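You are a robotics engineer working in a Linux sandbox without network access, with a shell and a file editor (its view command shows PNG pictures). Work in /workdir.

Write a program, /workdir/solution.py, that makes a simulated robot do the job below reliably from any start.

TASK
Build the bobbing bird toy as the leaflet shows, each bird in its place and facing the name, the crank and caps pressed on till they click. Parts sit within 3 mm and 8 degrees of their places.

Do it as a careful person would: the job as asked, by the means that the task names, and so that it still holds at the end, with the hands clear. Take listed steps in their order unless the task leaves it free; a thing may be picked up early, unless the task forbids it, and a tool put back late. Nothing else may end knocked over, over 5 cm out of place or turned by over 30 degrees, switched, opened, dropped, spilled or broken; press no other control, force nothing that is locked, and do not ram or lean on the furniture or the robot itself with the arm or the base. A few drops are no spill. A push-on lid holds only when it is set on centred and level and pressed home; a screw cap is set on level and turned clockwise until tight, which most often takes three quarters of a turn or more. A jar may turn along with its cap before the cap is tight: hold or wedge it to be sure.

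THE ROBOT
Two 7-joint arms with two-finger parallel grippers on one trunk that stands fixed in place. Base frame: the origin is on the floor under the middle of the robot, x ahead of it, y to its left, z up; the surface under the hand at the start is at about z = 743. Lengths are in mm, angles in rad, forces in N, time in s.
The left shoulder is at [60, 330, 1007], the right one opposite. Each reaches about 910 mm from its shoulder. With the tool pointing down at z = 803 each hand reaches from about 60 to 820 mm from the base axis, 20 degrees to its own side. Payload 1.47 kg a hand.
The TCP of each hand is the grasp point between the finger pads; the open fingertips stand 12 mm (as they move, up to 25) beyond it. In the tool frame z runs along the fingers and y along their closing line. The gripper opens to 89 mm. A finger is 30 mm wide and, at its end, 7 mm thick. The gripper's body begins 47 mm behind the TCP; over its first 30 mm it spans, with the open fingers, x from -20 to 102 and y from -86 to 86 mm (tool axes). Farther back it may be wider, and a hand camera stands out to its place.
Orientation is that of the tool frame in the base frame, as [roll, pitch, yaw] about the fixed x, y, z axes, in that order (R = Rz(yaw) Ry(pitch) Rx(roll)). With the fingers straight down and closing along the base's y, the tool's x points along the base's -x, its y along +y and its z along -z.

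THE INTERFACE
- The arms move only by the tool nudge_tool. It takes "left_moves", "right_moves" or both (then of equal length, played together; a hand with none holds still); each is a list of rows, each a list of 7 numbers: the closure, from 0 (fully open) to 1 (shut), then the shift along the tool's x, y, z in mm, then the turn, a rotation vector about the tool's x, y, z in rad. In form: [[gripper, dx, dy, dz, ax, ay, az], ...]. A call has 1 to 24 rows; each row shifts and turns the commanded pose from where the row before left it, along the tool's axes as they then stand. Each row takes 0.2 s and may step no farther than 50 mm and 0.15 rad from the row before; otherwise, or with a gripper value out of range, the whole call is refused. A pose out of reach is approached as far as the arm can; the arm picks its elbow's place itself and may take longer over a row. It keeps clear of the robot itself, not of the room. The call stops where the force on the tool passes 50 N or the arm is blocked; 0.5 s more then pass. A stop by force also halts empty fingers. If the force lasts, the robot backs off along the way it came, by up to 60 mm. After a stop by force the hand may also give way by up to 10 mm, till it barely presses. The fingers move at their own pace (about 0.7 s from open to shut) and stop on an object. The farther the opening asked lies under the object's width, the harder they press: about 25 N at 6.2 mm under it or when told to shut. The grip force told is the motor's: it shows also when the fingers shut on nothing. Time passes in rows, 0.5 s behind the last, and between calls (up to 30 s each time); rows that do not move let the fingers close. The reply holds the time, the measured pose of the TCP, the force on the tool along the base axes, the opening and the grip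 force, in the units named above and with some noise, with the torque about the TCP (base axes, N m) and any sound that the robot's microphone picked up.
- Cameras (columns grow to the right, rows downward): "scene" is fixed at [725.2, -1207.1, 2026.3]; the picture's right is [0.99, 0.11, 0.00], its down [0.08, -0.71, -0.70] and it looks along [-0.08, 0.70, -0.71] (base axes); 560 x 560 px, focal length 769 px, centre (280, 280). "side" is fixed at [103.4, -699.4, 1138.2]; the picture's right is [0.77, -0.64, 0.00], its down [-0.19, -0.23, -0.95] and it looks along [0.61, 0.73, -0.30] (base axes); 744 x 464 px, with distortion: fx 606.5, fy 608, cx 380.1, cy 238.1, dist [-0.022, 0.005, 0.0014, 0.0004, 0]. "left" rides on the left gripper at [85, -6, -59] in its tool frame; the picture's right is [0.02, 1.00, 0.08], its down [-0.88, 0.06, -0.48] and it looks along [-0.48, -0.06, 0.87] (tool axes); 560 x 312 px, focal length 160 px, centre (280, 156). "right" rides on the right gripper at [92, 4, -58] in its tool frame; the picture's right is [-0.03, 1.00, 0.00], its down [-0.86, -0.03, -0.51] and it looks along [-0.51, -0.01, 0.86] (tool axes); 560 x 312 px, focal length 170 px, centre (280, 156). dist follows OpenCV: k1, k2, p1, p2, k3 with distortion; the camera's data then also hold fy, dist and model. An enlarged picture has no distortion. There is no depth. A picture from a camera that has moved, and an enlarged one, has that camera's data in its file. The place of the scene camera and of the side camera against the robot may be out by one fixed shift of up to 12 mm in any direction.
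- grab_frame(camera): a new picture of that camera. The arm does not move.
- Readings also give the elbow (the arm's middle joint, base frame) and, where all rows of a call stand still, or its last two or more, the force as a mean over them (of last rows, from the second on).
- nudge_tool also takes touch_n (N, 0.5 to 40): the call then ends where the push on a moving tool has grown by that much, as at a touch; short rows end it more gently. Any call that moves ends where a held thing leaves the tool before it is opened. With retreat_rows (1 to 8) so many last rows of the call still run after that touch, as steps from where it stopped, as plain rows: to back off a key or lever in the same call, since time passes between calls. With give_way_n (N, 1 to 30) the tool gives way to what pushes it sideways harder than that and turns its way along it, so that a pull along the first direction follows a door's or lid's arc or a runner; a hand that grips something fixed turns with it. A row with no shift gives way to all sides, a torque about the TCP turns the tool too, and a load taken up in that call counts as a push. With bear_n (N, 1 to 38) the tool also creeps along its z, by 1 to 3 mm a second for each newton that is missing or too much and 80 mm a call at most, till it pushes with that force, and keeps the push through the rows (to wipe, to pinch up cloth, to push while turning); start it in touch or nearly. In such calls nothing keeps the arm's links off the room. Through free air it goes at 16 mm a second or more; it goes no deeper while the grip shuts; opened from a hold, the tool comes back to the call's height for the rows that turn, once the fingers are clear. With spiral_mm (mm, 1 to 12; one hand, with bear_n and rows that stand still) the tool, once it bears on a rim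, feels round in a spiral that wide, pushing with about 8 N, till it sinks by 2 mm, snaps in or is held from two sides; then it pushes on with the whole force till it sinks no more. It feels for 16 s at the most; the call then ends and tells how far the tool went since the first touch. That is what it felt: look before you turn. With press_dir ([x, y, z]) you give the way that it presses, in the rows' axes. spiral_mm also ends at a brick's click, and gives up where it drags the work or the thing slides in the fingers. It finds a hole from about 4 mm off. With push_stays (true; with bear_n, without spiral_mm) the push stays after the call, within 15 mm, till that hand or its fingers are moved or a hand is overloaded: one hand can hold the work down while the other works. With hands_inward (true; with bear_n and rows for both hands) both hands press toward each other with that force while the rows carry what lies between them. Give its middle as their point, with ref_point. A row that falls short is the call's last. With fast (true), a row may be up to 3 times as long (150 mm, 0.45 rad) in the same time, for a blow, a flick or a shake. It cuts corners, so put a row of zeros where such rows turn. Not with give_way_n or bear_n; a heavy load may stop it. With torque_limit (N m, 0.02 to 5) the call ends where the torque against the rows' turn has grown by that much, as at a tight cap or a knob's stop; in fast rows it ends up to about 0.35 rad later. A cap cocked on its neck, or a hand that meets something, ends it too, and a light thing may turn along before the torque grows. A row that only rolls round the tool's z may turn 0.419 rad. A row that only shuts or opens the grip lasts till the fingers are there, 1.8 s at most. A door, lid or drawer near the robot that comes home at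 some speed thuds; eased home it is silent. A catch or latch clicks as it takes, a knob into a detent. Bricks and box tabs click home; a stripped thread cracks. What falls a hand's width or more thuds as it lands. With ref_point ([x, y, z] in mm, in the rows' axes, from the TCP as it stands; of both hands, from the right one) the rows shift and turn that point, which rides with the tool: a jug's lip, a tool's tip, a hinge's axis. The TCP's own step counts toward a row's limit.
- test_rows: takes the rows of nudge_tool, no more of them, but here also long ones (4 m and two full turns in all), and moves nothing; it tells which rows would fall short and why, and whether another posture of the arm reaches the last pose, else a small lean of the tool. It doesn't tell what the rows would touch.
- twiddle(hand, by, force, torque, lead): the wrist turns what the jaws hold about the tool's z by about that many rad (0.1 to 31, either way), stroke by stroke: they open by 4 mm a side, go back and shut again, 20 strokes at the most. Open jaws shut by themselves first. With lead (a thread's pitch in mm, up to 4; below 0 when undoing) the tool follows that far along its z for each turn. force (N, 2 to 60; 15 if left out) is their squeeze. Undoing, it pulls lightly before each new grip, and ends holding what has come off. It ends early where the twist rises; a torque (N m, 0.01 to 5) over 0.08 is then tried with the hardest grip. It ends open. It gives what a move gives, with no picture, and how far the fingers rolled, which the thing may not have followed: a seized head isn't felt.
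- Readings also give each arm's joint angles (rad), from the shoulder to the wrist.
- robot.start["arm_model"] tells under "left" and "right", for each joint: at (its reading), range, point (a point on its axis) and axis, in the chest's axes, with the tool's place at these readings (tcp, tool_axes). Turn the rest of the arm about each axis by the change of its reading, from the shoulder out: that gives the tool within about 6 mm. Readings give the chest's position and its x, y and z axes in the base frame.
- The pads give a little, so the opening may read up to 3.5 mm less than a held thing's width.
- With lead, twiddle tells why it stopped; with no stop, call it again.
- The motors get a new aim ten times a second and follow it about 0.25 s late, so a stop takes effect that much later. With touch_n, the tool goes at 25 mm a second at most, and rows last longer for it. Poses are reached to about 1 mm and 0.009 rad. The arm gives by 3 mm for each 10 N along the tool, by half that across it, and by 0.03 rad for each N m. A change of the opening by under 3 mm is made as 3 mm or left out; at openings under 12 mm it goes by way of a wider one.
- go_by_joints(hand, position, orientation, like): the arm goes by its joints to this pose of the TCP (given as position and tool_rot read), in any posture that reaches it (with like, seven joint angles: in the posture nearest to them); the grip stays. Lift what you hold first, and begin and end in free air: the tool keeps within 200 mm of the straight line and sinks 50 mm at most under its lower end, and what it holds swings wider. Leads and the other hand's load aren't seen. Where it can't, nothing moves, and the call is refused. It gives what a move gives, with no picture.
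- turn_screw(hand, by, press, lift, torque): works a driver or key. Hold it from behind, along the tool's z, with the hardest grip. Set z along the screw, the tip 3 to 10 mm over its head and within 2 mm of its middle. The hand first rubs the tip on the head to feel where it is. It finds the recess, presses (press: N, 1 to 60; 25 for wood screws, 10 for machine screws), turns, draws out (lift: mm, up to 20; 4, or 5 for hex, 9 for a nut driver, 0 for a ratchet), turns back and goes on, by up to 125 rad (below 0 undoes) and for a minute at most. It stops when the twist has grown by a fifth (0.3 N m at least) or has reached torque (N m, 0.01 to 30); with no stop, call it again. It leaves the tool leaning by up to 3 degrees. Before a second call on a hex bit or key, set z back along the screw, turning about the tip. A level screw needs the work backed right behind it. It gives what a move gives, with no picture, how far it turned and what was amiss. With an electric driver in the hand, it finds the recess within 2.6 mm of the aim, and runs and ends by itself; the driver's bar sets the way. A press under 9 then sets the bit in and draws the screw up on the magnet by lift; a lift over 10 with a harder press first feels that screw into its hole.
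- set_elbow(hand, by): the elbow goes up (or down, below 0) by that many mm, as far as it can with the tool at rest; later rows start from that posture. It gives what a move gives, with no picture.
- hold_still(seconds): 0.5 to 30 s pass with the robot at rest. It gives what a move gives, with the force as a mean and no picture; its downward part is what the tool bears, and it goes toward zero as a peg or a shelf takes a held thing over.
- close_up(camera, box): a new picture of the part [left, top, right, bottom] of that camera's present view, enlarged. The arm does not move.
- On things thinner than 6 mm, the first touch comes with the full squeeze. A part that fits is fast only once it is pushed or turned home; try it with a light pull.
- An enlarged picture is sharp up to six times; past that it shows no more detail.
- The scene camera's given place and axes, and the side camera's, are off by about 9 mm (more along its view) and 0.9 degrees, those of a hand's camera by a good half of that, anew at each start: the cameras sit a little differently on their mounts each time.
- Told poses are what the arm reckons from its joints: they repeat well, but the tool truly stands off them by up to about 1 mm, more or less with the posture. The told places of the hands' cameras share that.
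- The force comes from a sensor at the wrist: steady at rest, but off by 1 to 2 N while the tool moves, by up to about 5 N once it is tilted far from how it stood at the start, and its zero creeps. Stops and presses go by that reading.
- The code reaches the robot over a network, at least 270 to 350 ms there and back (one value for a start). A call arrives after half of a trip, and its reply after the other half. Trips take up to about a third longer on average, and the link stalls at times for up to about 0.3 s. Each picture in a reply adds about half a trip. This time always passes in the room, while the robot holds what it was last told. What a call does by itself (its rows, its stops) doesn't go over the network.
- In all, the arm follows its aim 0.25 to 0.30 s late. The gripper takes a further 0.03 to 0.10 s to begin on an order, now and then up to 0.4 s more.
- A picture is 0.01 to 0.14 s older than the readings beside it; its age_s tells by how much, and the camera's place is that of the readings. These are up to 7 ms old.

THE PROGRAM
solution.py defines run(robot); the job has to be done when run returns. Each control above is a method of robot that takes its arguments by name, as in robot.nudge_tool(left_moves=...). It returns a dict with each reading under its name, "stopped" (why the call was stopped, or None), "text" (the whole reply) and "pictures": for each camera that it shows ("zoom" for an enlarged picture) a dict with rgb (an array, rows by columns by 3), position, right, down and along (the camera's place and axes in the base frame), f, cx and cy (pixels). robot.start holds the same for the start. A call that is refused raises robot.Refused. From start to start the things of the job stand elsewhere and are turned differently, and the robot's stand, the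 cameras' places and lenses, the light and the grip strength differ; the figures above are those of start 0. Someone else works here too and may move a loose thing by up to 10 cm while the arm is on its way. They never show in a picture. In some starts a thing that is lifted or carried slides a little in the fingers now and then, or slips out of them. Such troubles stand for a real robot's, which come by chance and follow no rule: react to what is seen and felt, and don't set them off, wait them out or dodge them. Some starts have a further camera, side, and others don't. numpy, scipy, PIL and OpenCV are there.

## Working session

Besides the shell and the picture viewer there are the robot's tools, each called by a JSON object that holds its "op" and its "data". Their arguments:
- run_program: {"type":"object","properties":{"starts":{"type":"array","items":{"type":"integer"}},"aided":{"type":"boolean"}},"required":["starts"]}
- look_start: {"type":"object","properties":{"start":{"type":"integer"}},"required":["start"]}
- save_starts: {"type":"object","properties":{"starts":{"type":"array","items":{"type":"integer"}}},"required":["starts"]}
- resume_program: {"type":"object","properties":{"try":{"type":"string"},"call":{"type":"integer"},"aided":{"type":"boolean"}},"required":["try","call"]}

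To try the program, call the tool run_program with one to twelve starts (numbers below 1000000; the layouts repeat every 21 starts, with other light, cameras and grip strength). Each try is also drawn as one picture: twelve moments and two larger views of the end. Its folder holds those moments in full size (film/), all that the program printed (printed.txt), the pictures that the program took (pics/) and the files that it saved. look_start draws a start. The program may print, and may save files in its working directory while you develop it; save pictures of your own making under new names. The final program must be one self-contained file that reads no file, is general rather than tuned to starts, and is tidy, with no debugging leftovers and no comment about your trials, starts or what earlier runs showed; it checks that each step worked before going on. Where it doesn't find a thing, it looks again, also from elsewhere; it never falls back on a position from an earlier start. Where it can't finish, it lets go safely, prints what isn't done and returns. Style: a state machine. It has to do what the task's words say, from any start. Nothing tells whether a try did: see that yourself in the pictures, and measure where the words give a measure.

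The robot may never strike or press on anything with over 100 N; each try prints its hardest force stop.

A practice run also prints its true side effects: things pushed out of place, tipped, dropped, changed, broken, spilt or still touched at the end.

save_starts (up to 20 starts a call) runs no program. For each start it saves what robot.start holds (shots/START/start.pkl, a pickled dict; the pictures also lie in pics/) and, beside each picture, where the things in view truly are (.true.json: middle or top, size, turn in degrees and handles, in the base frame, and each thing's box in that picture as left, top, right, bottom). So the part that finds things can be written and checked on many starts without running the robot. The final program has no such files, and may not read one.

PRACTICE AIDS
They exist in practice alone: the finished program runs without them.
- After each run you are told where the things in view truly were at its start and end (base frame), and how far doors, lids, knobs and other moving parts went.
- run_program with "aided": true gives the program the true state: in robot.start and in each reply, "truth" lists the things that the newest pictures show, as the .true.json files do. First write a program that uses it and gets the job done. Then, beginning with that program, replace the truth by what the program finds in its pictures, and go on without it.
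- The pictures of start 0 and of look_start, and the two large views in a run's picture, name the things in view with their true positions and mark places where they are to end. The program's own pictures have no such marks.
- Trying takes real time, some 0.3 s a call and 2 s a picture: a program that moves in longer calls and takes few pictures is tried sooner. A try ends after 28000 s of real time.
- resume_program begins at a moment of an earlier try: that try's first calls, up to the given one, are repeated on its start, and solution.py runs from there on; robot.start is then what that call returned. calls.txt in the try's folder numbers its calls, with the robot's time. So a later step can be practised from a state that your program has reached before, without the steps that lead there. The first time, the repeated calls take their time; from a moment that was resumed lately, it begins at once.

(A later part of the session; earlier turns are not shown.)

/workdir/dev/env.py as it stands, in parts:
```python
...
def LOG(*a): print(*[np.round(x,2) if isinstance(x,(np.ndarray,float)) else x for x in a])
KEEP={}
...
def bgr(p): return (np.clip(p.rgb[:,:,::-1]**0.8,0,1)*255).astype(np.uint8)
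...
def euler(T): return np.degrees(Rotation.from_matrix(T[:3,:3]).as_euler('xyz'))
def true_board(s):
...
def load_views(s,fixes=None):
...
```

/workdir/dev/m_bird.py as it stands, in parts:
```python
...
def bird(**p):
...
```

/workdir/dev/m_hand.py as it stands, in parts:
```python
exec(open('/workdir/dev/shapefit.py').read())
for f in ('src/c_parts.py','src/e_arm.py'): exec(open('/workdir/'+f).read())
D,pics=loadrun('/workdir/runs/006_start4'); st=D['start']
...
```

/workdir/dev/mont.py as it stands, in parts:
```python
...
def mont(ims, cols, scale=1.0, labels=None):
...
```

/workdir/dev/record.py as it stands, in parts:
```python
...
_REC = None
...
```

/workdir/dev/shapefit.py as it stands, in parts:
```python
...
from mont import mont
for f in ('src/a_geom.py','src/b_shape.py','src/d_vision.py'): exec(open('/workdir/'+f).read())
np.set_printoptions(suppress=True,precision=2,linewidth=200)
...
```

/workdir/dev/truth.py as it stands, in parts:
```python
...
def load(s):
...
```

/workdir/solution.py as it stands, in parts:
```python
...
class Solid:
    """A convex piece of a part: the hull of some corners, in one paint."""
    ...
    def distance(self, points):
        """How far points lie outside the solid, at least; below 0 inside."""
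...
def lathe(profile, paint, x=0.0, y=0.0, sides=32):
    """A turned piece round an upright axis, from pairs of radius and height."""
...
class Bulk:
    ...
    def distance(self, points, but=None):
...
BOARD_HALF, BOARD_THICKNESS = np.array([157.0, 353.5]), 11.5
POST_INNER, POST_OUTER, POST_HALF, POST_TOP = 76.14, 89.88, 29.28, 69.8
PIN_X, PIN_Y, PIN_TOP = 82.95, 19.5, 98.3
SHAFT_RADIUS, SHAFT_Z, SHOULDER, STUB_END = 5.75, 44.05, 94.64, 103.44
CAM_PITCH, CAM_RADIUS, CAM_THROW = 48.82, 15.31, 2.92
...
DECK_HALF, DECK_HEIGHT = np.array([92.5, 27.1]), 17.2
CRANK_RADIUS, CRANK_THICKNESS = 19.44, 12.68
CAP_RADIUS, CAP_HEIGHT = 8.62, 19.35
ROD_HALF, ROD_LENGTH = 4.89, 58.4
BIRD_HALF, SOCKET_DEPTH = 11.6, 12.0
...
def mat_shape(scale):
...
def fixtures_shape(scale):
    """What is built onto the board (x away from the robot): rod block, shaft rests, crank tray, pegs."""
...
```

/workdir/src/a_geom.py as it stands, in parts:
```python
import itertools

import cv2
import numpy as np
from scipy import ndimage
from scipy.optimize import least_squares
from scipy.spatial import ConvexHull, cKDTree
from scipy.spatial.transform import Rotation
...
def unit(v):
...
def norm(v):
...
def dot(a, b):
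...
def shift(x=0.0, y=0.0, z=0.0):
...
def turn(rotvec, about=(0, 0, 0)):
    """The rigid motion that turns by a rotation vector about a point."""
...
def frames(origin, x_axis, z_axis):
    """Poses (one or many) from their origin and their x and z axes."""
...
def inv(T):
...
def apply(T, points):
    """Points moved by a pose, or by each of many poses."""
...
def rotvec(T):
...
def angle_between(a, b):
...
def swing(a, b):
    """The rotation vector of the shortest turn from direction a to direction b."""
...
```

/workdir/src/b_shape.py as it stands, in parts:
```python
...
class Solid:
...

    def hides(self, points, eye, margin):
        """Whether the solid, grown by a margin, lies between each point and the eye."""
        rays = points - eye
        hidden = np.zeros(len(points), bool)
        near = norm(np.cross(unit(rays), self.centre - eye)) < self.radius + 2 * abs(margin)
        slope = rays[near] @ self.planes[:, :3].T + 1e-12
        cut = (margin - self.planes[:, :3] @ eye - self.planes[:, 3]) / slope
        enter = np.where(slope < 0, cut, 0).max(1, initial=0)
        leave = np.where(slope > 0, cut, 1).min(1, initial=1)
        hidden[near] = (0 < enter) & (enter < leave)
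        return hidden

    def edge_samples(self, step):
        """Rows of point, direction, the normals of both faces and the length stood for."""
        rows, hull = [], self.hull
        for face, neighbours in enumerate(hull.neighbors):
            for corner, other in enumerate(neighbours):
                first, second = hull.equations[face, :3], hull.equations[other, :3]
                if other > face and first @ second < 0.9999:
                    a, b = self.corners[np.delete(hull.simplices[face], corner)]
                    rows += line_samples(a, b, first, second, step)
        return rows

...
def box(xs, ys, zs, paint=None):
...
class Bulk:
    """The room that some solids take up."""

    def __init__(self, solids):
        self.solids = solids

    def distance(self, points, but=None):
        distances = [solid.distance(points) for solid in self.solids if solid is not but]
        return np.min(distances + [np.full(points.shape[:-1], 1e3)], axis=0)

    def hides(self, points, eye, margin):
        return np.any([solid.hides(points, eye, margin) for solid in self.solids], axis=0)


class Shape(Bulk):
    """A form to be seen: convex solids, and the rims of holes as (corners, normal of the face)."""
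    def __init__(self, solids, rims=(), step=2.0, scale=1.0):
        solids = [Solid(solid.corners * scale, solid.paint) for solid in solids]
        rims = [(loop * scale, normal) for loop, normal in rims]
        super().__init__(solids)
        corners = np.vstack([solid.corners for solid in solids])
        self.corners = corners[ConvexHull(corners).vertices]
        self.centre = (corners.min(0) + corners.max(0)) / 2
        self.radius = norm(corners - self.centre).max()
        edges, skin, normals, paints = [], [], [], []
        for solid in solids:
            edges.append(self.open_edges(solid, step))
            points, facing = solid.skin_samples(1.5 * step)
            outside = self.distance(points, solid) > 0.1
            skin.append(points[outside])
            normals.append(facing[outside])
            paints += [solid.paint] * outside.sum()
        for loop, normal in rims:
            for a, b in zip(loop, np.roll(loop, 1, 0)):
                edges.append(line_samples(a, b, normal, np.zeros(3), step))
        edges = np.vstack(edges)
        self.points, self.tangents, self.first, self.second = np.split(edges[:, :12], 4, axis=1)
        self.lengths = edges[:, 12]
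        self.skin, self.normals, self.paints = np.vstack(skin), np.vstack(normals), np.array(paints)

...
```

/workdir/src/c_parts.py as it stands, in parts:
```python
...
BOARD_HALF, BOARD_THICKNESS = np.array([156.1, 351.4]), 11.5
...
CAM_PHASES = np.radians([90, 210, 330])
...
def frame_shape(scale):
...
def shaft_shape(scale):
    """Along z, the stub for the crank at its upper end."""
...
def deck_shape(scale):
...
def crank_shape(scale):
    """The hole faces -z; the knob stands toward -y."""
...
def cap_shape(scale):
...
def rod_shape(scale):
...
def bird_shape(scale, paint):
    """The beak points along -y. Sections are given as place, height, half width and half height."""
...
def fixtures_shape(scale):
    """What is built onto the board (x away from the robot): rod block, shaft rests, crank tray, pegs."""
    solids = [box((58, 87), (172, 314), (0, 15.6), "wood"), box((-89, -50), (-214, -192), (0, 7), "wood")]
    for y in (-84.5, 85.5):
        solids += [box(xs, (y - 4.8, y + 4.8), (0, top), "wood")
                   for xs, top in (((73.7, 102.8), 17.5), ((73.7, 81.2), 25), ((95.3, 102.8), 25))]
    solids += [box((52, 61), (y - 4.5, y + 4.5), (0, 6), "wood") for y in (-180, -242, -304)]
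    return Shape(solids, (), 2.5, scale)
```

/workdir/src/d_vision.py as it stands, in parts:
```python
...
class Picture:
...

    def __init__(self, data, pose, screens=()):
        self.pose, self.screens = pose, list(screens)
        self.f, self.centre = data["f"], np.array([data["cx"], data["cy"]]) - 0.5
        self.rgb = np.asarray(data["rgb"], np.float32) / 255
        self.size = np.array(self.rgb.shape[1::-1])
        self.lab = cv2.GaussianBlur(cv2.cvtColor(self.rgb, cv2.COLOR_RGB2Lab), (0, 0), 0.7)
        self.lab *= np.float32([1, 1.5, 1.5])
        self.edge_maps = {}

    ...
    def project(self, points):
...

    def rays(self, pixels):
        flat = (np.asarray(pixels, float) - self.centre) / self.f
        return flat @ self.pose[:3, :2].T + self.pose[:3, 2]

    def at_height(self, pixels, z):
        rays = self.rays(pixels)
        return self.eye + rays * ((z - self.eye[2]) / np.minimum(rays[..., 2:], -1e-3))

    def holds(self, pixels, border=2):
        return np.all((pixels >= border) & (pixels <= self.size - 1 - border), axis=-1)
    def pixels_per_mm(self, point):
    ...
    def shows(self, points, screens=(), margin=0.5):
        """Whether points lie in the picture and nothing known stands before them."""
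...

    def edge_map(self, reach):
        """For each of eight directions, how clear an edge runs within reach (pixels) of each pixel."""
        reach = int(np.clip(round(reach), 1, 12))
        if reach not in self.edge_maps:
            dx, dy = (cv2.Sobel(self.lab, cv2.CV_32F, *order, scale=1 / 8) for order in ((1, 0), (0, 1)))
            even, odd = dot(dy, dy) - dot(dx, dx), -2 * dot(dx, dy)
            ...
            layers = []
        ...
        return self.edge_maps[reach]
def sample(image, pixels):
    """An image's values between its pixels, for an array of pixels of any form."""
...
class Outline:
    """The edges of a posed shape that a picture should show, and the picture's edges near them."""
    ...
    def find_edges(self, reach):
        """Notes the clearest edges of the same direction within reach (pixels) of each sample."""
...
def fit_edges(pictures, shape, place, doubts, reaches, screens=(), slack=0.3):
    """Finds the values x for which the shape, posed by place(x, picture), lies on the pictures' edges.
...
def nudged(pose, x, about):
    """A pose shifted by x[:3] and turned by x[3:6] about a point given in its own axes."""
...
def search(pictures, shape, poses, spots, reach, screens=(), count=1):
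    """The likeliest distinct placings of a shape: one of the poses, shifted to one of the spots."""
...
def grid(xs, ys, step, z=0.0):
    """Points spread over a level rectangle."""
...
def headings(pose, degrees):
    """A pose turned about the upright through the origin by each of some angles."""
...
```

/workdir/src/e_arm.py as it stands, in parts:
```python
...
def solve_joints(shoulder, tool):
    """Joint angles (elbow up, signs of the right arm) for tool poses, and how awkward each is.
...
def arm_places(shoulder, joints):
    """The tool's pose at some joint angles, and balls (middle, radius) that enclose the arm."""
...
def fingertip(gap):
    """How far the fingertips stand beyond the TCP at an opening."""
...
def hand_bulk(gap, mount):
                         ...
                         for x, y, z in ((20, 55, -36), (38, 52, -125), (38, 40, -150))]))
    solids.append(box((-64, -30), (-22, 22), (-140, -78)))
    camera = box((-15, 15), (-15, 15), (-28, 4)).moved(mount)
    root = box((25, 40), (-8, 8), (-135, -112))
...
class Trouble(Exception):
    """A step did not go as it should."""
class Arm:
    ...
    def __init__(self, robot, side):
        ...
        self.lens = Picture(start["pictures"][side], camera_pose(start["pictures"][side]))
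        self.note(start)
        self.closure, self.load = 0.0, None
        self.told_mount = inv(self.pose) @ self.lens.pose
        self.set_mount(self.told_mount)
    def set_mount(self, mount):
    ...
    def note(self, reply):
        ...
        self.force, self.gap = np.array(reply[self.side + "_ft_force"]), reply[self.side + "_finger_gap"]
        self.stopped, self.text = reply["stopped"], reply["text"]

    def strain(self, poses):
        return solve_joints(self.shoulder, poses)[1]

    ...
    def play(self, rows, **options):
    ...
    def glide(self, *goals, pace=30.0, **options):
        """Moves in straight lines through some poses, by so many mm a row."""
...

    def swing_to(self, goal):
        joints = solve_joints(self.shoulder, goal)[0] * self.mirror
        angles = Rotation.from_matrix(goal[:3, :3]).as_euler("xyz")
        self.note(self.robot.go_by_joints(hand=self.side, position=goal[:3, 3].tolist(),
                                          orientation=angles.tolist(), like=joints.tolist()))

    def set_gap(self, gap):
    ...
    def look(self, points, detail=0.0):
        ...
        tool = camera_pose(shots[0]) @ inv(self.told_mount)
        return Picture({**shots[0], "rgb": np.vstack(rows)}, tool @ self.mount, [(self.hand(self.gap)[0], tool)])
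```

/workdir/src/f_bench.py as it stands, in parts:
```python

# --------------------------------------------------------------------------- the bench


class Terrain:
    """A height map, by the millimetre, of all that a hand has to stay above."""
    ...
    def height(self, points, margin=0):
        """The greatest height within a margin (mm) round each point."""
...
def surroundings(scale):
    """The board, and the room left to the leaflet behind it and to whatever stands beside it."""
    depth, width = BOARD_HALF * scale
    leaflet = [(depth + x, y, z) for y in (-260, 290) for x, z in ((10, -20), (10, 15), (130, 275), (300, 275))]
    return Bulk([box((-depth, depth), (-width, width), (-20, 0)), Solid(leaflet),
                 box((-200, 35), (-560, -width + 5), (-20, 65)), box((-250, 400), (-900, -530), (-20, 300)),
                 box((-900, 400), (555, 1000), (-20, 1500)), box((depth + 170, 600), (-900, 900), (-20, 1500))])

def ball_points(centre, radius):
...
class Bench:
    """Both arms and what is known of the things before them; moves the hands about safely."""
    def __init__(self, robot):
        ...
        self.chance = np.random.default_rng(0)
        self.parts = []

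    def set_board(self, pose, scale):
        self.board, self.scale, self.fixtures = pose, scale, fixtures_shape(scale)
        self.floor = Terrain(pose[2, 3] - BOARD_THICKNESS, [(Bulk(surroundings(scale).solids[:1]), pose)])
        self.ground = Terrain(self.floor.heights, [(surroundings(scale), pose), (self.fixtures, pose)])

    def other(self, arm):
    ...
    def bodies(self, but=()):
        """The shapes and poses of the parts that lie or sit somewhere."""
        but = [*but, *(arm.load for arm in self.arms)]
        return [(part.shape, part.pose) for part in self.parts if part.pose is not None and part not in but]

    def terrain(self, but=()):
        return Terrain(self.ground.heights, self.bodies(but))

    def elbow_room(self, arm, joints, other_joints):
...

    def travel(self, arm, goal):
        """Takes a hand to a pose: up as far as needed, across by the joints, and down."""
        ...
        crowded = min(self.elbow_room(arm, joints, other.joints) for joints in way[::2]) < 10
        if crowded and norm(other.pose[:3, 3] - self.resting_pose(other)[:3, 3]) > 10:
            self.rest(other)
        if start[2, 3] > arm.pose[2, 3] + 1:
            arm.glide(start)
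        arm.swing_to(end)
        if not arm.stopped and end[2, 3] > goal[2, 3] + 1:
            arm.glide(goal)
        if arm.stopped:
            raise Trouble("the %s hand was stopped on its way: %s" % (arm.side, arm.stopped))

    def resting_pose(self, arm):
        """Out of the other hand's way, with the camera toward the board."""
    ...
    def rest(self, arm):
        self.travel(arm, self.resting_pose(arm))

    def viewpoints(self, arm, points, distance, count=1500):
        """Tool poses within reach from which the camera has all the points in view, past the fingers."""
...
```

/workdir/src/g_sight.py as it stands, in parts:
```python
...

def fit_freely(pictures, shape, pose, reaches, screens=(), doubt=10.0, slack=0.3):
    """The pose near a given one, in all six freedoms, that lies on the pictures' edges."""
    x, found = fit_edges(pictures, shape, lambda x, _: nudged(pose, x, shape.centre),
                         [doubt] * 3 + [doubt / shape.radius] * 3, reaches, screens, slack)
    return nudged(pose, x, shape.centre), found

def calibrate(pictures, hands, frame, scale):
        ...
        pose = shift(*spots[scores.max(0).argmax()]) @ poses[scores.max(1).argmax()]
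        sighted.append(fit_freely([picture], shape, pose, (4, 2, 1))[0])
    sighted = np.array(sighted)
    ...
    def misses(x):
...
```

```bash
cd /workdir && python - <<'E'
s=open('src/c_parts.py').read()
s=s.replace("box((58, 87), (172, 314), (0, 15.6), \"wood\"), box((-89, -50), (-214, -192), (0, 7), \"wood\")","box((58.7, 87.7), (170, 312), (0, 15.6), \"wood\"), box((-87, -48), (-212, -190), (0, 7), \"wood\")")
s=s.replace("box((52, 61), (y - 4.5, y + 4.5), (0, 6), \"wood\") for y in (-180, -242, -304)","box((54, 63), (y - 4.5, y + 4.5), (0, 6), \"wood\") for y in (-176, -239, -302.5)")
s+='''

# How each paint differs from the mat in log(red / green) and log(green / blue), and how widely that varies.
TINTS = {"green": (-0.09, 0.40, 0.07, 0.14), "red": (0.74, 0.0, 0.15, 0.18), "pale": (0.20, 0.09, 0.06, 0.08),
         "brown": (0.45, 0.18, 0.11, 0.15), "dark": (0.35, 0.0, 0.09, 0.11), "wood": (0.34, 0.28, 0.10, 0.15)}
BIRD_NAMES = {"red": "red bird", "pale": "white bird", "green": "green bird"}


def spins(axis, count, about=(0, 0, 0)):
    return np.array([turn(axis * 2 * np.pi * k / count, np.asarray(about, float)) for k in range(count)])


class Part:
    """One part of the kit: its form, the ways it can lie, where it is and where it belongs."""

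    def __init__(self, kind, scale, paint=None):
        self.kind, self.name = kind, BIRD_NAMES.get(paint, kind)
        self.pose = self.in_hand = self.seat = None
        self.twins = np.eye(4)[None]
        if kind == "frame":
            self.shape, self.paint, self.undersides = frame_shape(scale), "wood", [-Z]
        elif kind == "camshaft":
            self.shape, self.paint, self.undersides = shaft_shape(scale), "red", [-Y, X, Y, -X]
        elif kind == "crank":
            self.shape, self.paint = crank_shape(scale), "dark"
            self.undersides = [-Y, -Z, unit((0, 0.5, 0.87)), X, -X, Y]
        elif kind == "deck":
            self.shape, self.paint, self.undersides = deck_shape(scale), "dark", [-Z, -Y, Y]
            self.twins = spins(Y, 2, self.shape.centre)
        elif kind == "cap":
            self.shape, self.paint, self.undersides = cap_shape(scale), "brown", [-Z, X, Z]
            self.twins = spins(Z, 24)
        elif kind == "rod":
            self.shape, self.paint, self.undersides = rod_shape(scale), "pale", [-Z, X]
            self.twins = (spins(Y, 2, self.shape.centre)[:, None] @ spins(Z, 4)).reshape(-1, 4, 4)
        else:
            self.shape, self.paint, self.undersides = bird_shape(scale, paint), paint, [-Z, X, -X]

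    def lying(self, underside):
        """Its distinct poses on that side, with its middle over the origin."""
        pose = turn(swing(underside, -Z))
        middle = apply(pose, self.shape.centre)
        pose = shift(-middle[0], -middle[1], -apply(pose, self.shape.corners)[:, 2].min()) @ pose
        alike = np.sum(self.twins[:, :3, :3] @ underside @ underside > 0.999)
        return headings(pose, np.arange(0, 360 / alike, 5 if self.shape.radius > 60 else 15))
'''
open('src/c_parts.py','w').write(s)

s=open('src/d_vision.py').read()
s=s.replace('''    def __init__(self, data, pose, screens=()):
        self.pose, self.screens = pose, list(screens)
''','''    def __init__(self, data, pose, screens=(), mat_tint=0.0):
        self.pose, self.screens, self.mat_tint = pose, list(screens), mat_tint
''')
s=s.replace('''    def edge_map(self''','''    def tints(self, points):
        return -np.diff(np.log(sample(self.rgb, self.project(points)) + 0.02), axis=-1)

    def painted(self, points, tints):
        """How well (0 to 1) the colours seen at some points agree with a paint, or each with its own."""
        tints = np.asarray(tints)
        return 1 / (1 + (norm((self.tints(points) - self.mat_tint - tints[..., :2]) / tints[..., 2:]) / 2.4) ** 6)

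    def edge_map(self''')
s=s.replace('''    def at_height(self, pixels, z):
        rays = self.rays(pixels)
        return self.eye + rays * ((z - self.eye[2]) / np.minimum(rays[..., 2:], -1e-3))

''','').replace('''    def rays(self, pixels):
        flat = (np.asarray(pixels, float) - self.centre) / self.f
        return flat @ self.pose[:3, :2].T + self.pose[:3, 2]

''','')
open('src/d_vision.py','w').write(s)

s=open('src/b_shape.py').read()
s=s.replace('''    def __init__(self, solids):
        self.solids = solids

''','''    def __init__(self, solids):
        self.solids = solids
        corners = np.vstack([solid.corners for solid in solids])
        self.corners = corners[ConvexHull(corners).vertices]
        self.centre = (corners.min(0) + corners.max(0)) / 2
        self.radius = norm(corners - self.centre).max()

''')
s=s.replace('''        corners = np.vstack([solid.corners for solid in solids])
        self.corners = corners[ConvexHull(corners).vertices]
        self.centre = (corners.min(0) + corners.max(0)) / 2
        self.radius = norm(corners - self.centre).max()
        edges, skin''','''        edges, skin''')
s=s.replace('''        return np.any([solid.hides(points, eye, margin) for solid in self.solids], axis=0)
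''','''        """Whether a solid, grown by a margin, lies between each point and the eye."""
        hidden = norm(np.cross(unit(points - eye), self.centre - eye)) < self.radius + 2 * abs(margin)
        if hidden.any():
            hidden[hidden] = np.any([solid.hides(points[hidden], eye, margin) for solid in self.solids], axis=0)
        return hidden
''')
a=s.index("    def hides(self, points, eye, margin):"); b=s.index("    def edge_samples")
s=s[:a]+'''    def hides(self, points, eye, margin):
        rays, towards = points - eye, self.centre - eye
        hidden = towards @ towards - (rays @ towards) ** 2 / dot(rays, rays) < (self.radius + 2 * abs(margin)) ** 2
        if hidden.any():
            slope = rays[hidden] @ self.planes[:, :3].T + 1e-12
            cut = (margin - self.planes[:, :3] @ eye - self.planes[:, 3]) / slope
            enter, leave = np.where(slope < 0, cut, 0).max(1), np.where(slope > 0, cut, 1).min(1, initial=1)
            hidden[hidden] = (0 < enter) & (enter < leave)
        return hidden

'''+s[b:]
open('src/b_shape.py','w').write(s)

s=open('src/g_sight.py').read()
s+='''

def fit_level(pictures, shape, pose, reaches, screens=(), rise=1.0):
    """The pose that lies on the pictures' edges when the shape keeps its tilt and nearly its height."""
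    def place(x, _=None):
        return nudged(pose, [*x[:3], 0, 0, x[3]], shape.centre)

    x, found = fit_edges(pictures, shape, place, [10, 10, rise, 10 / shape.radius], reaches, screens)
    return place(x), found


def likeness(pictures, shape, pose, screens=(), reach=1.0):
    """How well (0 to 1) the pictures show the shape in a pose, by its outline and by its paints."""
    edges, paints = np.zeros(2), np.zeros(2)
    skin, tints = apply(pose, shape.skin), np.array([TINTS[paint] for paint in shape.paints])
    for picture in pictures:
        zoom, eye = picture.pixels_per_mm(apply(pose, shape.centre)), apply(inv(pose), picture.eye)
        spread = max(reach * zoom, 1.6)
        outline = Outline(picture, shape, pose, screens).find_edges(2 * spread)
        belief = outline.misses(np.zeros(len(outline.points)), spread)[1]
        edges += outline.weights @ np.minimum(belief / 0.4, 1) / zoom, outline.weights.sum() / zoom
        seen = dot(shape.normals, unit(eye - shape.skin)) > 0.3
        seen[seen] = picture.shows(skin[seen], screens) & ~shape.hides(shape.skin[seen], eye, -0.2)
        paints += picture.painted(skin[seen], tints[seen]).sum(), seen.sum()
    return edges[0] / max(edges[1], shape.radius) * min(0.4 + paints[0] / max(paints[1], 1), 1)


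def right_way_round(pictures, part, pose, screens):
    """Some parts look much the same end for end; one small feature tells which way they point."""
    shape = part.shape
    if part.kind == "camshaft":
        other, feature = turn(np.pi * np.array([np.cos(CAM_PHASES[1]), np.sin(CAM_PHASES[1]), 0])), shape.solids[1:2]
    elif part.kind == "frame":
        other, feature = turn(np.pi * Z), [solid for solid in shape.solids if solid.paint == "pale"]
    elif part.kind == "deck":
        return max((pose, pose @ turn(np.pi * Z)), key=lambda way: likeness(pictures, shape, way, screens))
    else:
        return pose
    rest = Bulk([solid for solid in shape.solids if solid not in feature])
    feature = Shape(feature, step=1.0)
    return max((pose, pose @ other), key=lambda way: likeness(pictures, feature, way, [*screens, (rest, way)]))


def sightings(pictures, part, spots, screens, count):
    """Pairs of likeness and pose, the best first, for where a part may lie on one of some spots."""
    shape, found = part.shape, []
    reach = 4 if shape.radius > 60 else 2
    spots = spots[np.all(spots[:, :2] // 2 % (reach // 2) == 0, axis=1)]
    for rank, underside in enumerate(part.undersides):
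        poses = part.lying(underside)
        middles = spots + np.minimum(apply(poses[0], shape.centre), 12 if part.kind == "frame" else 40)
        votes, views = np.zeros((2, len(spots)))
        for picture in pictures:
            seen = picture.shows(middles, screens)
            votes += seen * picture.painted(middles, TINTS[part.paint])
            views += seen
        likely = spots[votes > 0.45 * views]
        for _, pose in search(pictures, shape, poses, likely, reach, screens, count + 1):
            near = [picture for picture in pictures if picture.shows(apply(pose, shape.corners)).mean() > 0.5]
            for fit, doubt in ((fit_level, 0), (fit_freely, 0.04)):
                pose = fit(near, shape, pose, (1.5 * reach, reach, 2, 1), screens)[0]
                found.append((likeness(near, shape, pose, screens) - doubt - 0.02 * bool(rank), pose))
    return sorted(found, key=lambda sighting: -sighting[0])
'''
open('src/g_sight.py','w').write(s)
E
cat > /tmp/x/t5.py <<'E'
exec(open('/workdir/dev/env.py').read())
GT=pickle.load(open('/tmp/x/gt.pkl','rb'))
for s in map(int,sys.argv[1:]):
    B,sc,T=true_board(s); fx,fr,k=pickle.load(open(f'/tmp/x/cal{s}.pkl','rb'))
    bench,K,P=load_views(s,fx); P=[p for p in P if p.tag in('survey',)]; b=GT[s][0]; bench.set_board(b,k)
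    g=apply(b,grid((-140,140),(-340,340),10))
    for p in P: p.mat_tint=np.median(p.tints(g[p.shows(g)]),0)
    print(s,np.array([p.mat_tint for p in P]).ravel())
    spots=grid((300,950),(-600,700),2); l=apply(inv(b),spots); spots=spots[(l[:,0]>-280)&(l[:,0]<175)&(abs(l[:,1])<420)]; spots[:,2]=bench.floor.height(spots)
    scr=[(bench.fixtures,b),(frame_shape(k),fr)]; o=''
    for kind,paint,n in (('deck',None,1),('camshaft',None,1),('bird','red',1),('bird','green',1),('bird','pale',1),('crank',None,1),('rod',None,3),('cap',None,2)):
        t=time.time(); part=Part(kind,k,paint); S=sightings(P,part,spots,scr,n); o+=f' | {part.name[:5]} {time.time()-t:.0f}s'; got=[]
        for v,pose in S:
            c=apply(pose,part.shape.centre)
            if any(norm(c-q)<10 for q in got): continue
            got.append(c)
            if len(got)>n: o+=f' ({v:.2f} {norm(c-got[:-1]).min():.0f})'; break
            pose=right_way_round(P,part,pose,scr); c=apply(pose,part.shape.centre)
            tt=min([t for t in T if kind in t['name']],key=lambda t:norm(c-t['centre'])); e=norm(c-tt['centre']); o+=f' {v:.2f}'+(f' ERR{e:.0f}' if e>3 else '')
            tl=np.degrees(angle_between(pose[:3,2],Z))-tt['tilt']; dy=(euler(pose)[2]-tt['yaw']+180)%360-180
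            if abs(tl)>3: o+=f' TILT{tl:.0f}'
            if kind in('deck','bird') and abs(dy)>3: o+=f' YAW{dy:.0f}'
            if kind=='rod' and abs((dy+45)%90-45)>6: o+=f' YAW{(dy+45)%90-45:.0f}'
            scr.append((part.shape,pose))
    print(o)
E
export OMP_NUM_THREADS=1; python /tmp/x/t5.py 42 43 45 48 49 > /tmp/x/o1 & python /tmp/x/t5.py 52 54 56 60 62; wait; cat /tmp/x/o1
```

```text
52 [-0.06  0.19 -0.06  0.18 -0.05  0.19 -0.05  0.21 -0.06  0.2  -0.06  0.2 ]
 | deck 14s 0.95 (0.63 11) | camsh 11s 0.73 (0.33 11) | red b 6s 0.80 (0.20 36) | green 3s 0.74 (0.16 27) | white 30s 0.78 (0.22 317) | crank 46s 0.89 (0.64 15) | rod 6s 0.87 0.85 0.84 (0.65 158) | cap 10s 0.97 0.91 (0.49 419)
54 [-0.    0.14 -0.01  0.14 -0.01  0.13 -0.    0.15  0.    0.16  0.    0.16]
 | deck 6s 0.97 (0.56 49) | camsh 12s 0.84 (0.27 11) | red b 7s 0.84 (0.53 138) | green 3s 0.81 (0.13 24) | white 12s 0.81 (0.19 305) | crank 15s 0.87 (0.68 15) | rod 3s 0.88 0.83 0.81 (0.30 228) | cap 6s 0.98 0.94 (0.25 182)
56 [-0.08  0.18 -0.08  0.18 -0.09  0.16 -0.03  0.21 -0.02  0.21 -0.02  0.21]
 | deck 14s 0.91 (0.54 47) | camsh 9s 0.83 (0.51 40) | red b 5s 0.86 (0.19 24) | green 2s 0.77 (0.15 12) | white 30s 0.84 (0.27 181) | crank 46s 0.85 (0.65 15) | rod 6s 0.87 0.86 0.85 (0.56 556) | cap 9s 1.00 0.95 (0.34 226)
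60 [-0.1   0.09 -0.1   0.1  -0.1   0.1  -0.07  0.05 -0.08  0.05 -0.08  0.05]
 | deck 11s 0.86 (0.35 500) | camsh 9s 0.84 (0.43 40) | red b 7s 0.83 (0.51 95) | green 3s 0.84 (0.16 16) | white 21s 0.76 (0.18 182) | crank 28s 0.88 (0.72 15) | rod 4s 0.87 0.86 0.80 (0.44 147) | cap 11s 0.96 0.95 (0.45 135)
62 [-0.04  0.12 -0.04  0.13 -0.04  0.13 -0.08  0.12 -0.07  0.13 -0.07  0.13]
 | deck 13s 0.73 ERR4 (0.45 13) | camsh 8s 0.85 (0.49 46) | red b 5s 0.85 (0.14 34) | green 3s 0.83 (0.26 11) | white 26s 0.80 (0.27 280) | crank 45s 0.86 (0.68 15) | rod 6s 0.83 0.80 0.77 (0.65 263) | cap 10s 0.97 0.92 (0.19 347)
42 [-0.03  0.03 -0.02  0.04 -0.03  0.04  0.02  0.08  0.03  0.09  0.03  0.09]
 | deck 16s 0.90 (0.52 48) | camsh 9s 0.77 (0.53 48) | red b 6s 0.85 (0.57 211) | green 3s 0.73 (0.14 17) | white 31s 0.84 (0.27 252) | crank 45s 0.84 (0.69 15) | rod 7s 0.86 0.84 0.76 (0.58 572) | cap 9s 0.99 0.86 (0.15 367)
43 [0.02 0.09 0.02 0.1  0.02 0.1  0.01 0.11 0.02 0.12 0.02 0.12]
 | deck 8s 0.93 (0.50 13) | camsh 11s 0.83 (0.43 47) | red b 5s 0.86 (0.56 295) | green 3s 0.84 (0.18 16) | white 31s 0.80 (0.31 24) | crank 19s 0.90 (0.70 15) | rod 7s 0.85 0.83 0.80 (0.49 514) | cap 5s 0.99 0.99 (0.71 311)
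45 [ 0.02  0.12  0.01  0.11  0.01  0.12 -0.05  0.12 -0.04  0.12 -0.04  0.12]
 | deck 14s 0.84 (0.50 11) | camsh 8s 0.85 (0.47 49) | red b 5s 0.83 (0.58 199) | green 4s 0.79 (0.15 14) | white 30s 0.86 (0.20 154) | crank 41s 0.89 (0.66 16) | rod 6s 0.87 0.86 0.85 (0.62 270) | cap 8s 0.99 0.99 (0.24 626)
48 [-0.09  0.07 -0.1   0.07 -0.1   0.08 -0.1   0.07 -0.1   0.08 -0.1   0.07]
 | deck 13s 0.91 (0.45 13) | camsh 7s 0.86 (0.55 40) | red b 4s 0.87 (0.20 26) | green 3s 0.83 (0.13 13) | white 30s 0.87 (0.27 80) | crank 43s 0.90 (0.70 15) | rod 6s 0.88 0.83 0.83 (0.46 563) | cap 8s 1.00 0.96 (0.25 580)
49 [-0.14  0.03 -0.13  0.05 -0.13  0.05 -0.04  0.07 -0.04  0.08 -0.04  0.08]
 | deck 11s 0.91 (0.55 11) | camsh 12s 0.69 (0.42 42) | red b 6s 0.73 (0.06 172) | green 3s 0.62 (0.12 19) | white 24s 0.63 (0.08 230) | crank 35s 0.72 (0.51 16) | rod 4s 0.88 0.85 0.84 (0.55 170) | cap 8s 1.00 0.80 (0.27 302)<sys>:0: UserWarning: Gimbal lock detected. Setting third angle to zero since it is not possible to uniquely determine all angles.
```

```bash
cd /workdir && cat > /tmp/x/t6.py <<'E'
exec(open('/workdir/dev/env.py').read())
GT=pickle.load(open('/tmp/x/gt.pkl','rb')); ims=[]
for s in (42,43,45,48,49,52,54,56,60,62):
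    fx,fr,k=pickle.load(open(f'/tmp/x/cal{s}.pkl','rb'))
    bench,K,P=load_views(s,fx); b=GT[s][0]
    sheet=b@shift(BOARD_HALF[0]*k+25,0,-11)@turn(-Y*np.radians(58))
    g=apply(sheet,grid((0,170),(-230,60),.7)); n=len(np.arange(0,170+1e-6,.7))
    Q=[p for p in P if p.tag=='leaflet']; Q+=[max([p for p in P if p.tag=='survey'],key=lambda p:p.shows(g[::50]).mean()+.3*unit(p.eye-g.mean(0))@sheet[:3,2])]
    for p in Q: ims.append(np.ascontiguousarray(sample(bgr(p),p.project(g)).reshape(n,-1,3)[::-1,::-1])); cv2.putText(ims[-1],f'{s} {p.tag} {k:.2f}',(3,14),0,.5,(0,255,255))
cv2.imwrite('v/a.png',mont(ims,4))
E
python /tmp/x/t6.py
```

```text
(no output)
```

View /workdir/v/a.png

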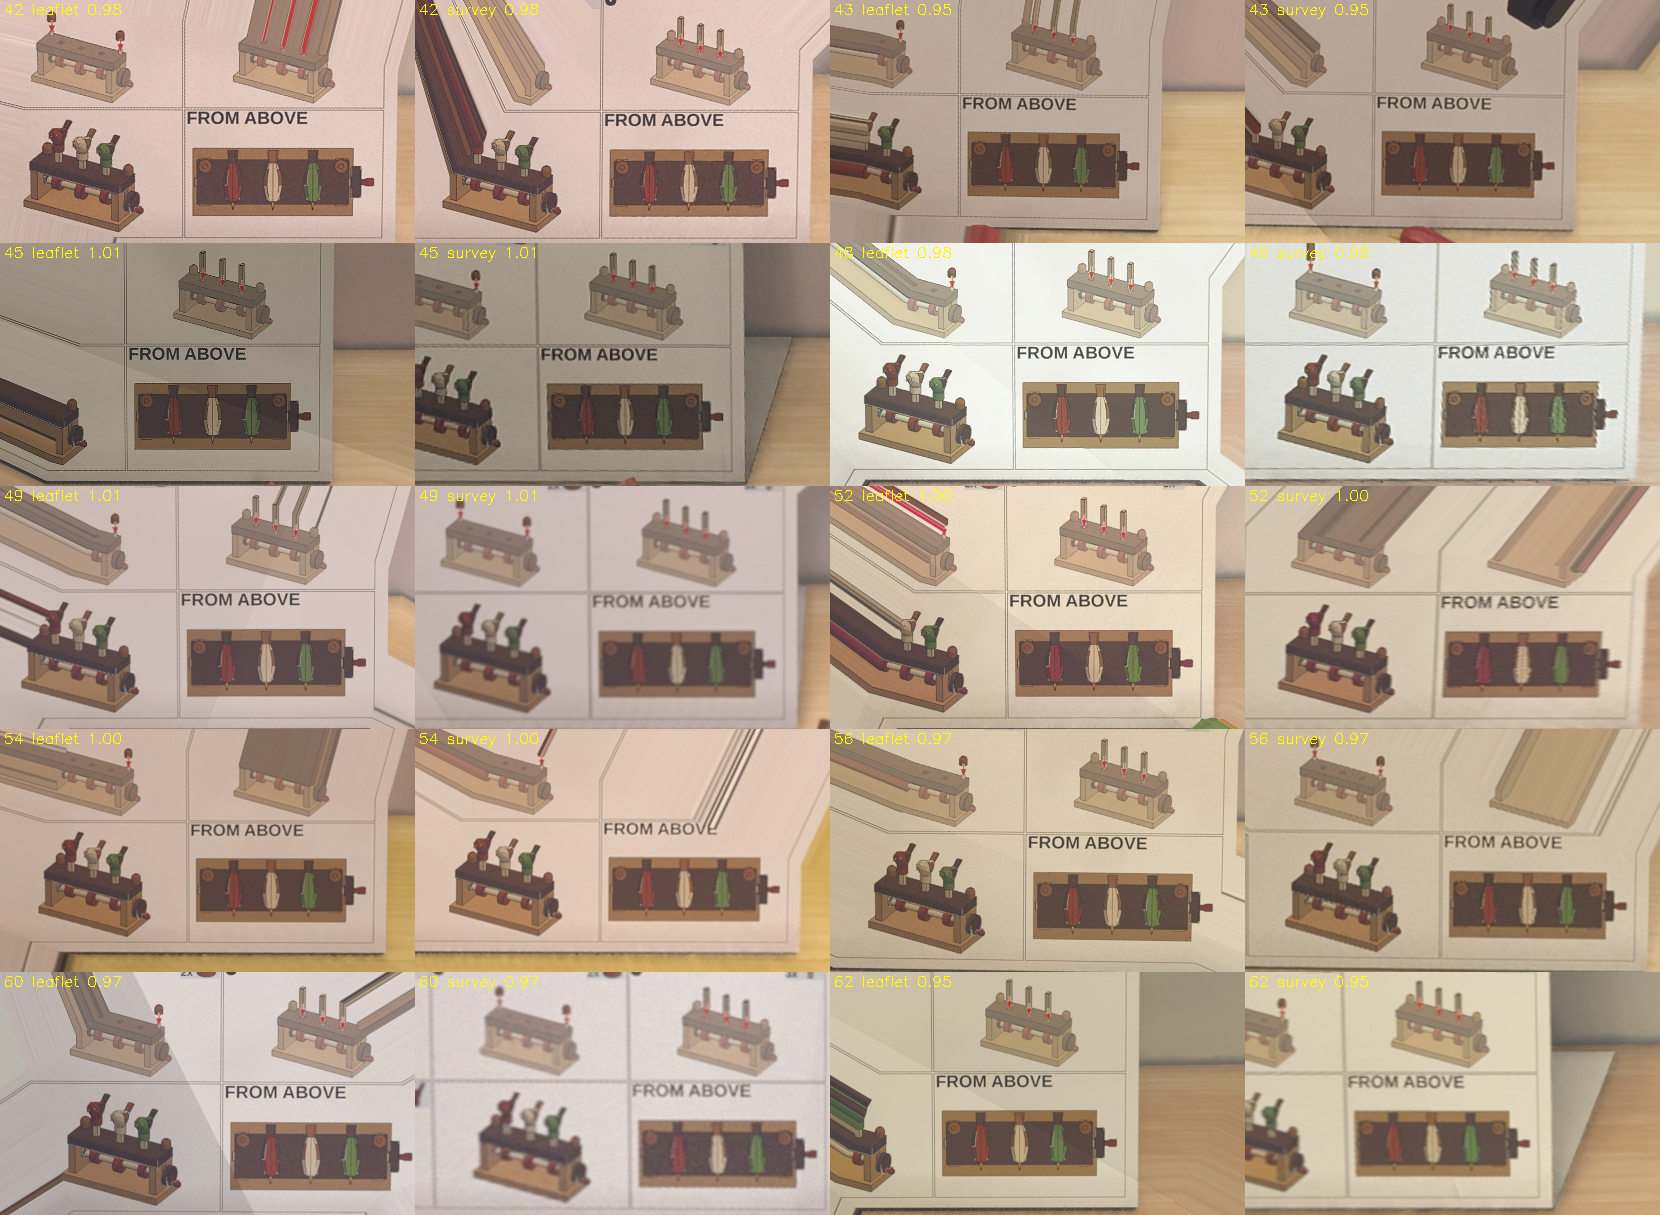

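```bash
cd /workdir && python - <<'E'
s=open('src/a_geom.py').read()
s=s.replace("import itertools\n","import itertools\nfrom collections import Counter, namedtuple\nfrom enum import Enum, auto\n").replace("import least_squares","import least_squares, linprog").replace("ConvexHull, cKDTree","ConvexHull").replace("from scipy import ndimage\n","")
open('src/a_geom.py','w').write(s)

s=open('src/e_arm.py').read()
s=s.replace('''        self.note(start)
        self.closure, self.load = 0.0, None
''','''        self.closure, self.load, self.mat_tint = 0.0, None, 0.0
        self.note(start)
''')
s=s.replace('''        self.stopped, self.text = reply["stopped"], reply["text"]
''','''        self.stopped, self.text = reply["stopped"], reply["text"]
        if self.load:
            self.load.pose = self.pose @ self.load.in_hand
''')
s=s.replace("tool @ self.mount, [(self.hand(self.gap)[0], tool)])","tool @ self.mount,\n                       [(self.hand(self.gap)[0], tool)], self.mat_tint)")
s=s.replace('''    def swing_to(self, goal):
        joints = solve_joints(self.shoulder, goal)[0] * self.mirror
        angles = Rotation.from_matrix(goal[:3, :3]).as_euler("xyz")
        self.note(self.robot.go_by_joints(hand=self.side, position=goal[:3, 3].tolist(),
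                                          orientation=angles.tolist(), like=joints.tolist()))
''','''    def move_to(self, *goals, **options):
        """Glides through free air."""
        self.glide(*goals, **options)
        if self.stopped:
            raise Trouble("the %s hand was stopped: %s" % (self.side, self.stopped))

    def settle_at(self, goal):
        """Corrects the last small error of a move."""
        for _ in range(3):
            error = inv(self.pose) @ goal
            LOG("settle", error[:3, 3], 1000 * rotvec(error))
            if norm(error[:3, 3]) < 0.4 and norm(rotvec(error)) < 0.004:
                break
            self.move_to(goal)

    def swing_to(self, goal, splits=2):
        """Goes by the joints; a swing that is refused as too wide is made in halves."""
        joints = solve_joints(self.shoulder, goal)[0]
        angles = Rotation.from_matrix(goal[:3, :3]).as_euler("xyz")
        try:
            self.note(self.robot.go_by_joints(hand=self.side, position=goal[:3, 3].tolist(),
                                              orientation=angles.tolist(), like=(joints * self.mirror).tolist()))
        except self.robot.Refused as refusal:
            if not splits:
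                raise Trouble("the %s arm: %s" % (self.side, refusal)) from refusal
            self.swing_to(arm_places(self.shoulder, (self.joints + joints) / 2)[0], splits - 1)
            self.swing_to(goal, splits - 1)
        if self.stopped:
            raise Trouble("the %s hand was stopped: %s" % (self.side, self.stopped))
''')
s=s.replace('''    solids.append(box((-64, -30), (-22, 22), (-140, -78)))
''','''    solids += [box((-64, -30), (-22, 22), (-140, -78)), lathe([(55, -150), (55, -200)], None, sides=8)]
''')
open('src/e_arm.py','w').write(s)

s=open('src/f_bench.py').read()
s=s[:s.index("    def viewpoints(")]
s=s.replace('''        if start[2, 3] > arm.pose[2, 3] + 1:
            arm.glide(start)
        arm.swing_to(end)
        if not arm.stopped and end[2, 3] > goal[2, 3] + 1:
            arm.glide(goal)
        if arm.stopped:
            raise Trouble("the %s hand was stopped on its way: %s" % (arm.side, arm.stopped))
''','''        if start[2, 3] > arm.pose[2, 3] + 1:
            arm.move_to(start)
        arm.swing_to(end)
        if end[2, 3] > goal[2, 3] + 1:
            arm.move_to(goal)
''')
s=s.replace('''        if crowded and norm(other.pose[:3, 3] - self.resting_pose(other)[:3, 3]) > 10:
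            self.rest(other)
''','''        if crowded and make_room:
            self.rest(other)
''').replace("def travel(self, arm, goal):","def travel(self, arm, goal, make_room=True):")
s=s.replace('''        self.travel(arm, self.resting_pose(arm))
''','''        if norm(arm.pose[:3, 3] - self.resting_pose(arm)[:3, 3]) > 20:
            self.travel(arm, self.resting_pose(arm), make_room=False)
''')
s=s.replace('''        """The shapes and poses of the parts that lie or sit somewhere."""
        but = [*but, *(arm.load for arm in self.arms)]
        return [(part.shape, part.pose) for part in self.parts if part.pose is not None and part not in but]

    def terrain(self, but=()):
        return Terrain(self.ground.heights, self.bodies(but))
''','''        """The shapes and poses of the board's fixtures and of the parts whose places are known."""
        parts = [part for part in self.parts if part.pose is not None and part not in but]
        return [(self.fixtures, self.board)] + [(part.shape, part.pose) for part in parts]

    def terrain(self, but=()):
        return Terrain(self.ground.heights, self.bodies([*but, *(arm.load for arm in self.arms)]))
''')
s=s.replace('''    def set_board(self, pose, scale):
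        self.board, self.scale, self.fixtures = pose, scale, fixtures_shape(scale)
        self.floor = Terrain(pose[2, 3] - BOARD_THICKNESS, [(Bulk(surroundings(scale).solids[:1]), pose)])
        self.ground = Terrain(self.floor.heights, [(surroundings(scale), pose), (self.fixtures, pose)])
''','''    def set_board(self, pose, scale, unknown_height=0.0):
        """Notes where the board lies; until the parts are found, anything up to some height may be on it."""
        self.board, self.scale, self.fixtures = pose, scale, fixtures_shape(scale)
        slab = Bulk([box(*np.outer(BOARD_HALF * scale, (-1, 1)), (-20, 0))])
        self.floor = Terrain(pose[2, 3] - BOARD_THICKNESS * scale, [(slab, pose)])
        self.ground = Terrain(self.floor.heights + unknown_height, [(surroundings(scale), pose)])
''')
s=s.replace('''    """The board, and the room left to the leaflet behind it and to whatever stands beside it."""''','''    """The room that is left to the leaflet behind the board and to whatever stands beside it."""''')
s=s.replace('''    return Bulk([box((-depth, depth), (-width, width), (-20, 0)), Solid(leaflet),
                 box((-200, 35), (-560, -width + 5), (-20, 65)), box((-250, 400), (-900, -530), (-20, 300)),
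                 box((-900, 400), (555, 1000), (-20, 1500)), box((depth + 170, 600), (-900, 900), (-20, 1500))])''','''    return Bulk([Solid(leaflet), lathe([(100, -20), (100, 25), (80, 55)], None, -76, -450, 12),
                 box((-250, 400), (-900, -530), (-20, 300)), box((-900, 400), (555, 1000), (-20, 1500)),
                 box((depth + 170, 600), (-900, 900), (-20, 1500))])''')
s=s.replace("((10, -20), (10, 15), (130, 275), (300, 275))","((12, -20), (12, 0), (155, 270), (300, 270))")
s=s.replace('''        self.parts = []

''','''        self.parts = []
        self.board = shift(*WORK_PLACE)

''')
s=s.replace('''class Terrain:''','''WORK_PLACE = np.array([640.0, 0.0, 752.0])  # before the robot, a board's thickness above the table


class Terrain:''').replace("the bench\n\n\nWORK","the bench\n\nWORK")
s+='''    def nearer_arm(self, point):
        return min(self.arms, key=lambda arm: norm(point - arm.shoulder))

    def viewpoints(self, arm, points, distance, count, tries=2500):
        """Some tool poses from which the camera sees the points past the fingers, each from another side."""
        axis = unit(np.c_[self.chance.uniform(-0.5, 0.5, (tries, 2)), -np.ones(tries)])
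        tools = frames(0.0, unit(np.cross(axis, self.chance.normal(size=(tries, 3)))), axis)
        top, bottom = -np.arctan(arm.lens.centre[1] / arm.lens.f), 0.2
        aims = self.chance.normal((0, (top + bottom) / 2), (0.2, 0.08), (tries, 2))
        aims = apply(arm.mount, distance * unit(np.c_[np.tan(aims), np.ones(tries)]))
        tools[:, :3, 3] = points.mean(0) - np.einsum("nij,nj->ni", tools[:, :3, :3], aims)
        tools = tools[arm.strain(tools) < 0.8]
        tools = tools[self.terrain().room(apply(tools, arm.hand(arm.gap)[1][::4]), 12) > 30]
        if not len(tools):
            raise Trouble("the %s hand finds no place to look from" % arm.side)
        cameras = tools @ arm.mount
        local, rays = apply(inv(cameras), points), unit(points - cameras[:, None, :3, 3])
        rise = np.arctan2(local[..., 1], local[..., 2])
        worth = (rise > top) * (rise < bottom) * np.clip(-3 * rays[..., 2] - 1.3, 0.01, 1)
        novelty, chosen = np.full(worth.shape, 2.0), []
        for _ in range(count):
            k = np.argmax(np.sum(worth * novelty, axis=1) * (1 + 0.1 * rays[..., 2].mean(1)))
            apart = norm(rays - rays[k]) + norm(tools[:, None, :3, 2] - tools[k, :3, 2])
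            novelty = np.minimum(novelty, apart + 2 * (1 - worth[k]))
            chosen.append(k)
        rolls = solve_joints(arm.shoulder, tools[chosen])[0][:, 6]
        return tools[chosen][np.argsort(rolls * np.sign(rolls.mean() - arm.joints[6]))]

    def look(self, arm, points, detail=0.0):
        picture, other = arm.look(points, detail), self.other(arm)
        picture.screens.append((other.hand(other.gap)[0], other.pose))
        return picture

    def look_at(self, arm, shape, pose, margin=12):
        return self.look(arm, np.vstack([apply(pose, shape.corners) + step for step in ball_points(0, margin)]))

    def look_round(self, centre, radius, count):
        """Pictures of a place from several sides."""
        arm, points, pictures = self.nearer_arm(centre), ball_points(centre, radius), []
        for pose in self.viewpoints(arm, points, 130 + 1.4 * radius, count):
            self.travel(arm, pose)
            pictures.append(self.look(arm, points, 1.3))
        return pictures
'''
open('src/f_bench.py','w').write(s)

s=open('src/g_sight.py').read()
s=s[:s.index("def sightings(")]
s+='''def bedded(shape, pose, terrain):
    """A level pose lifted and tipped as uneven ground under the shape asks."""
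    skin, middle = apply(pose, shape.skin), apply(pose, shape.centre)
    lift = np.maximum(terrain.height(skin) - skin[:, 2], terrain.height(skin).min() - skin[:, 2].min() - 5)
    levers = np.c_[np.ones(len(skin)), (skin - middle)[:, :2]]
    rise, along_x, along_y = linprog([1, 0, 0], -levers, -lift, bounds=[(None, None), (-0.4, 0.4), (-0.4, 0.4)]).x
    return nudged(pose, [0, 0, rise, along_y, -along_x, 0], shape.centre)


def sightings(pictures, part, spots, screens, terrain, count):
    """Pairs of likeness and pose, the best first, for where a part may lie on one of some spots."""
    shape, found = part.shape, []
    reach = 4 if shape.radius > 60 else 2
    spots = spots[np.all(spots[:, :2] // 2 % (reach // 2) == 0, axis=1)]
    for rank, underside in enumerate(part.undersides):
        poses = part.lying(underside)
        middles = spots + np.minimum(apply(poses[0], shape.centre), 12 if part.kind == "frame" else 40)
        votes, views = np.zeros((2, len(spots)))
        for picture in pictures:
            seen = picture.shows(middles, screens)
            votes += seen * picture.painted(middles, TINTS[part.paint])
            views += seen
        for _, rough in search(pictures, shape, poses, spots[votes > 0.45 * views], reach, screens, count + 1):
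            near = [picture for picture in pictures if picture.shows(apply(rough, shape.corners)).mean() > 0.5]
            reaches = (1.5 * reach, reach, 2, 1)
            level = fit_level(near, shape, rough, reaches, screens)
            found.append((likeness(near, shape, level, screens) - 0.02 * bool(rank), level))
            for start in [level] + [bedded(shape, rough, terrain)] * (reach > 2):
                pose = fit_freely(near, shape, start, reaches, screens)
                found.append((likeness(near, shape, pose, screens) - 0.02 * bool(rank) - 0.04, pose))
    return sorted(found, key=lambda sighting: -sighting[0])


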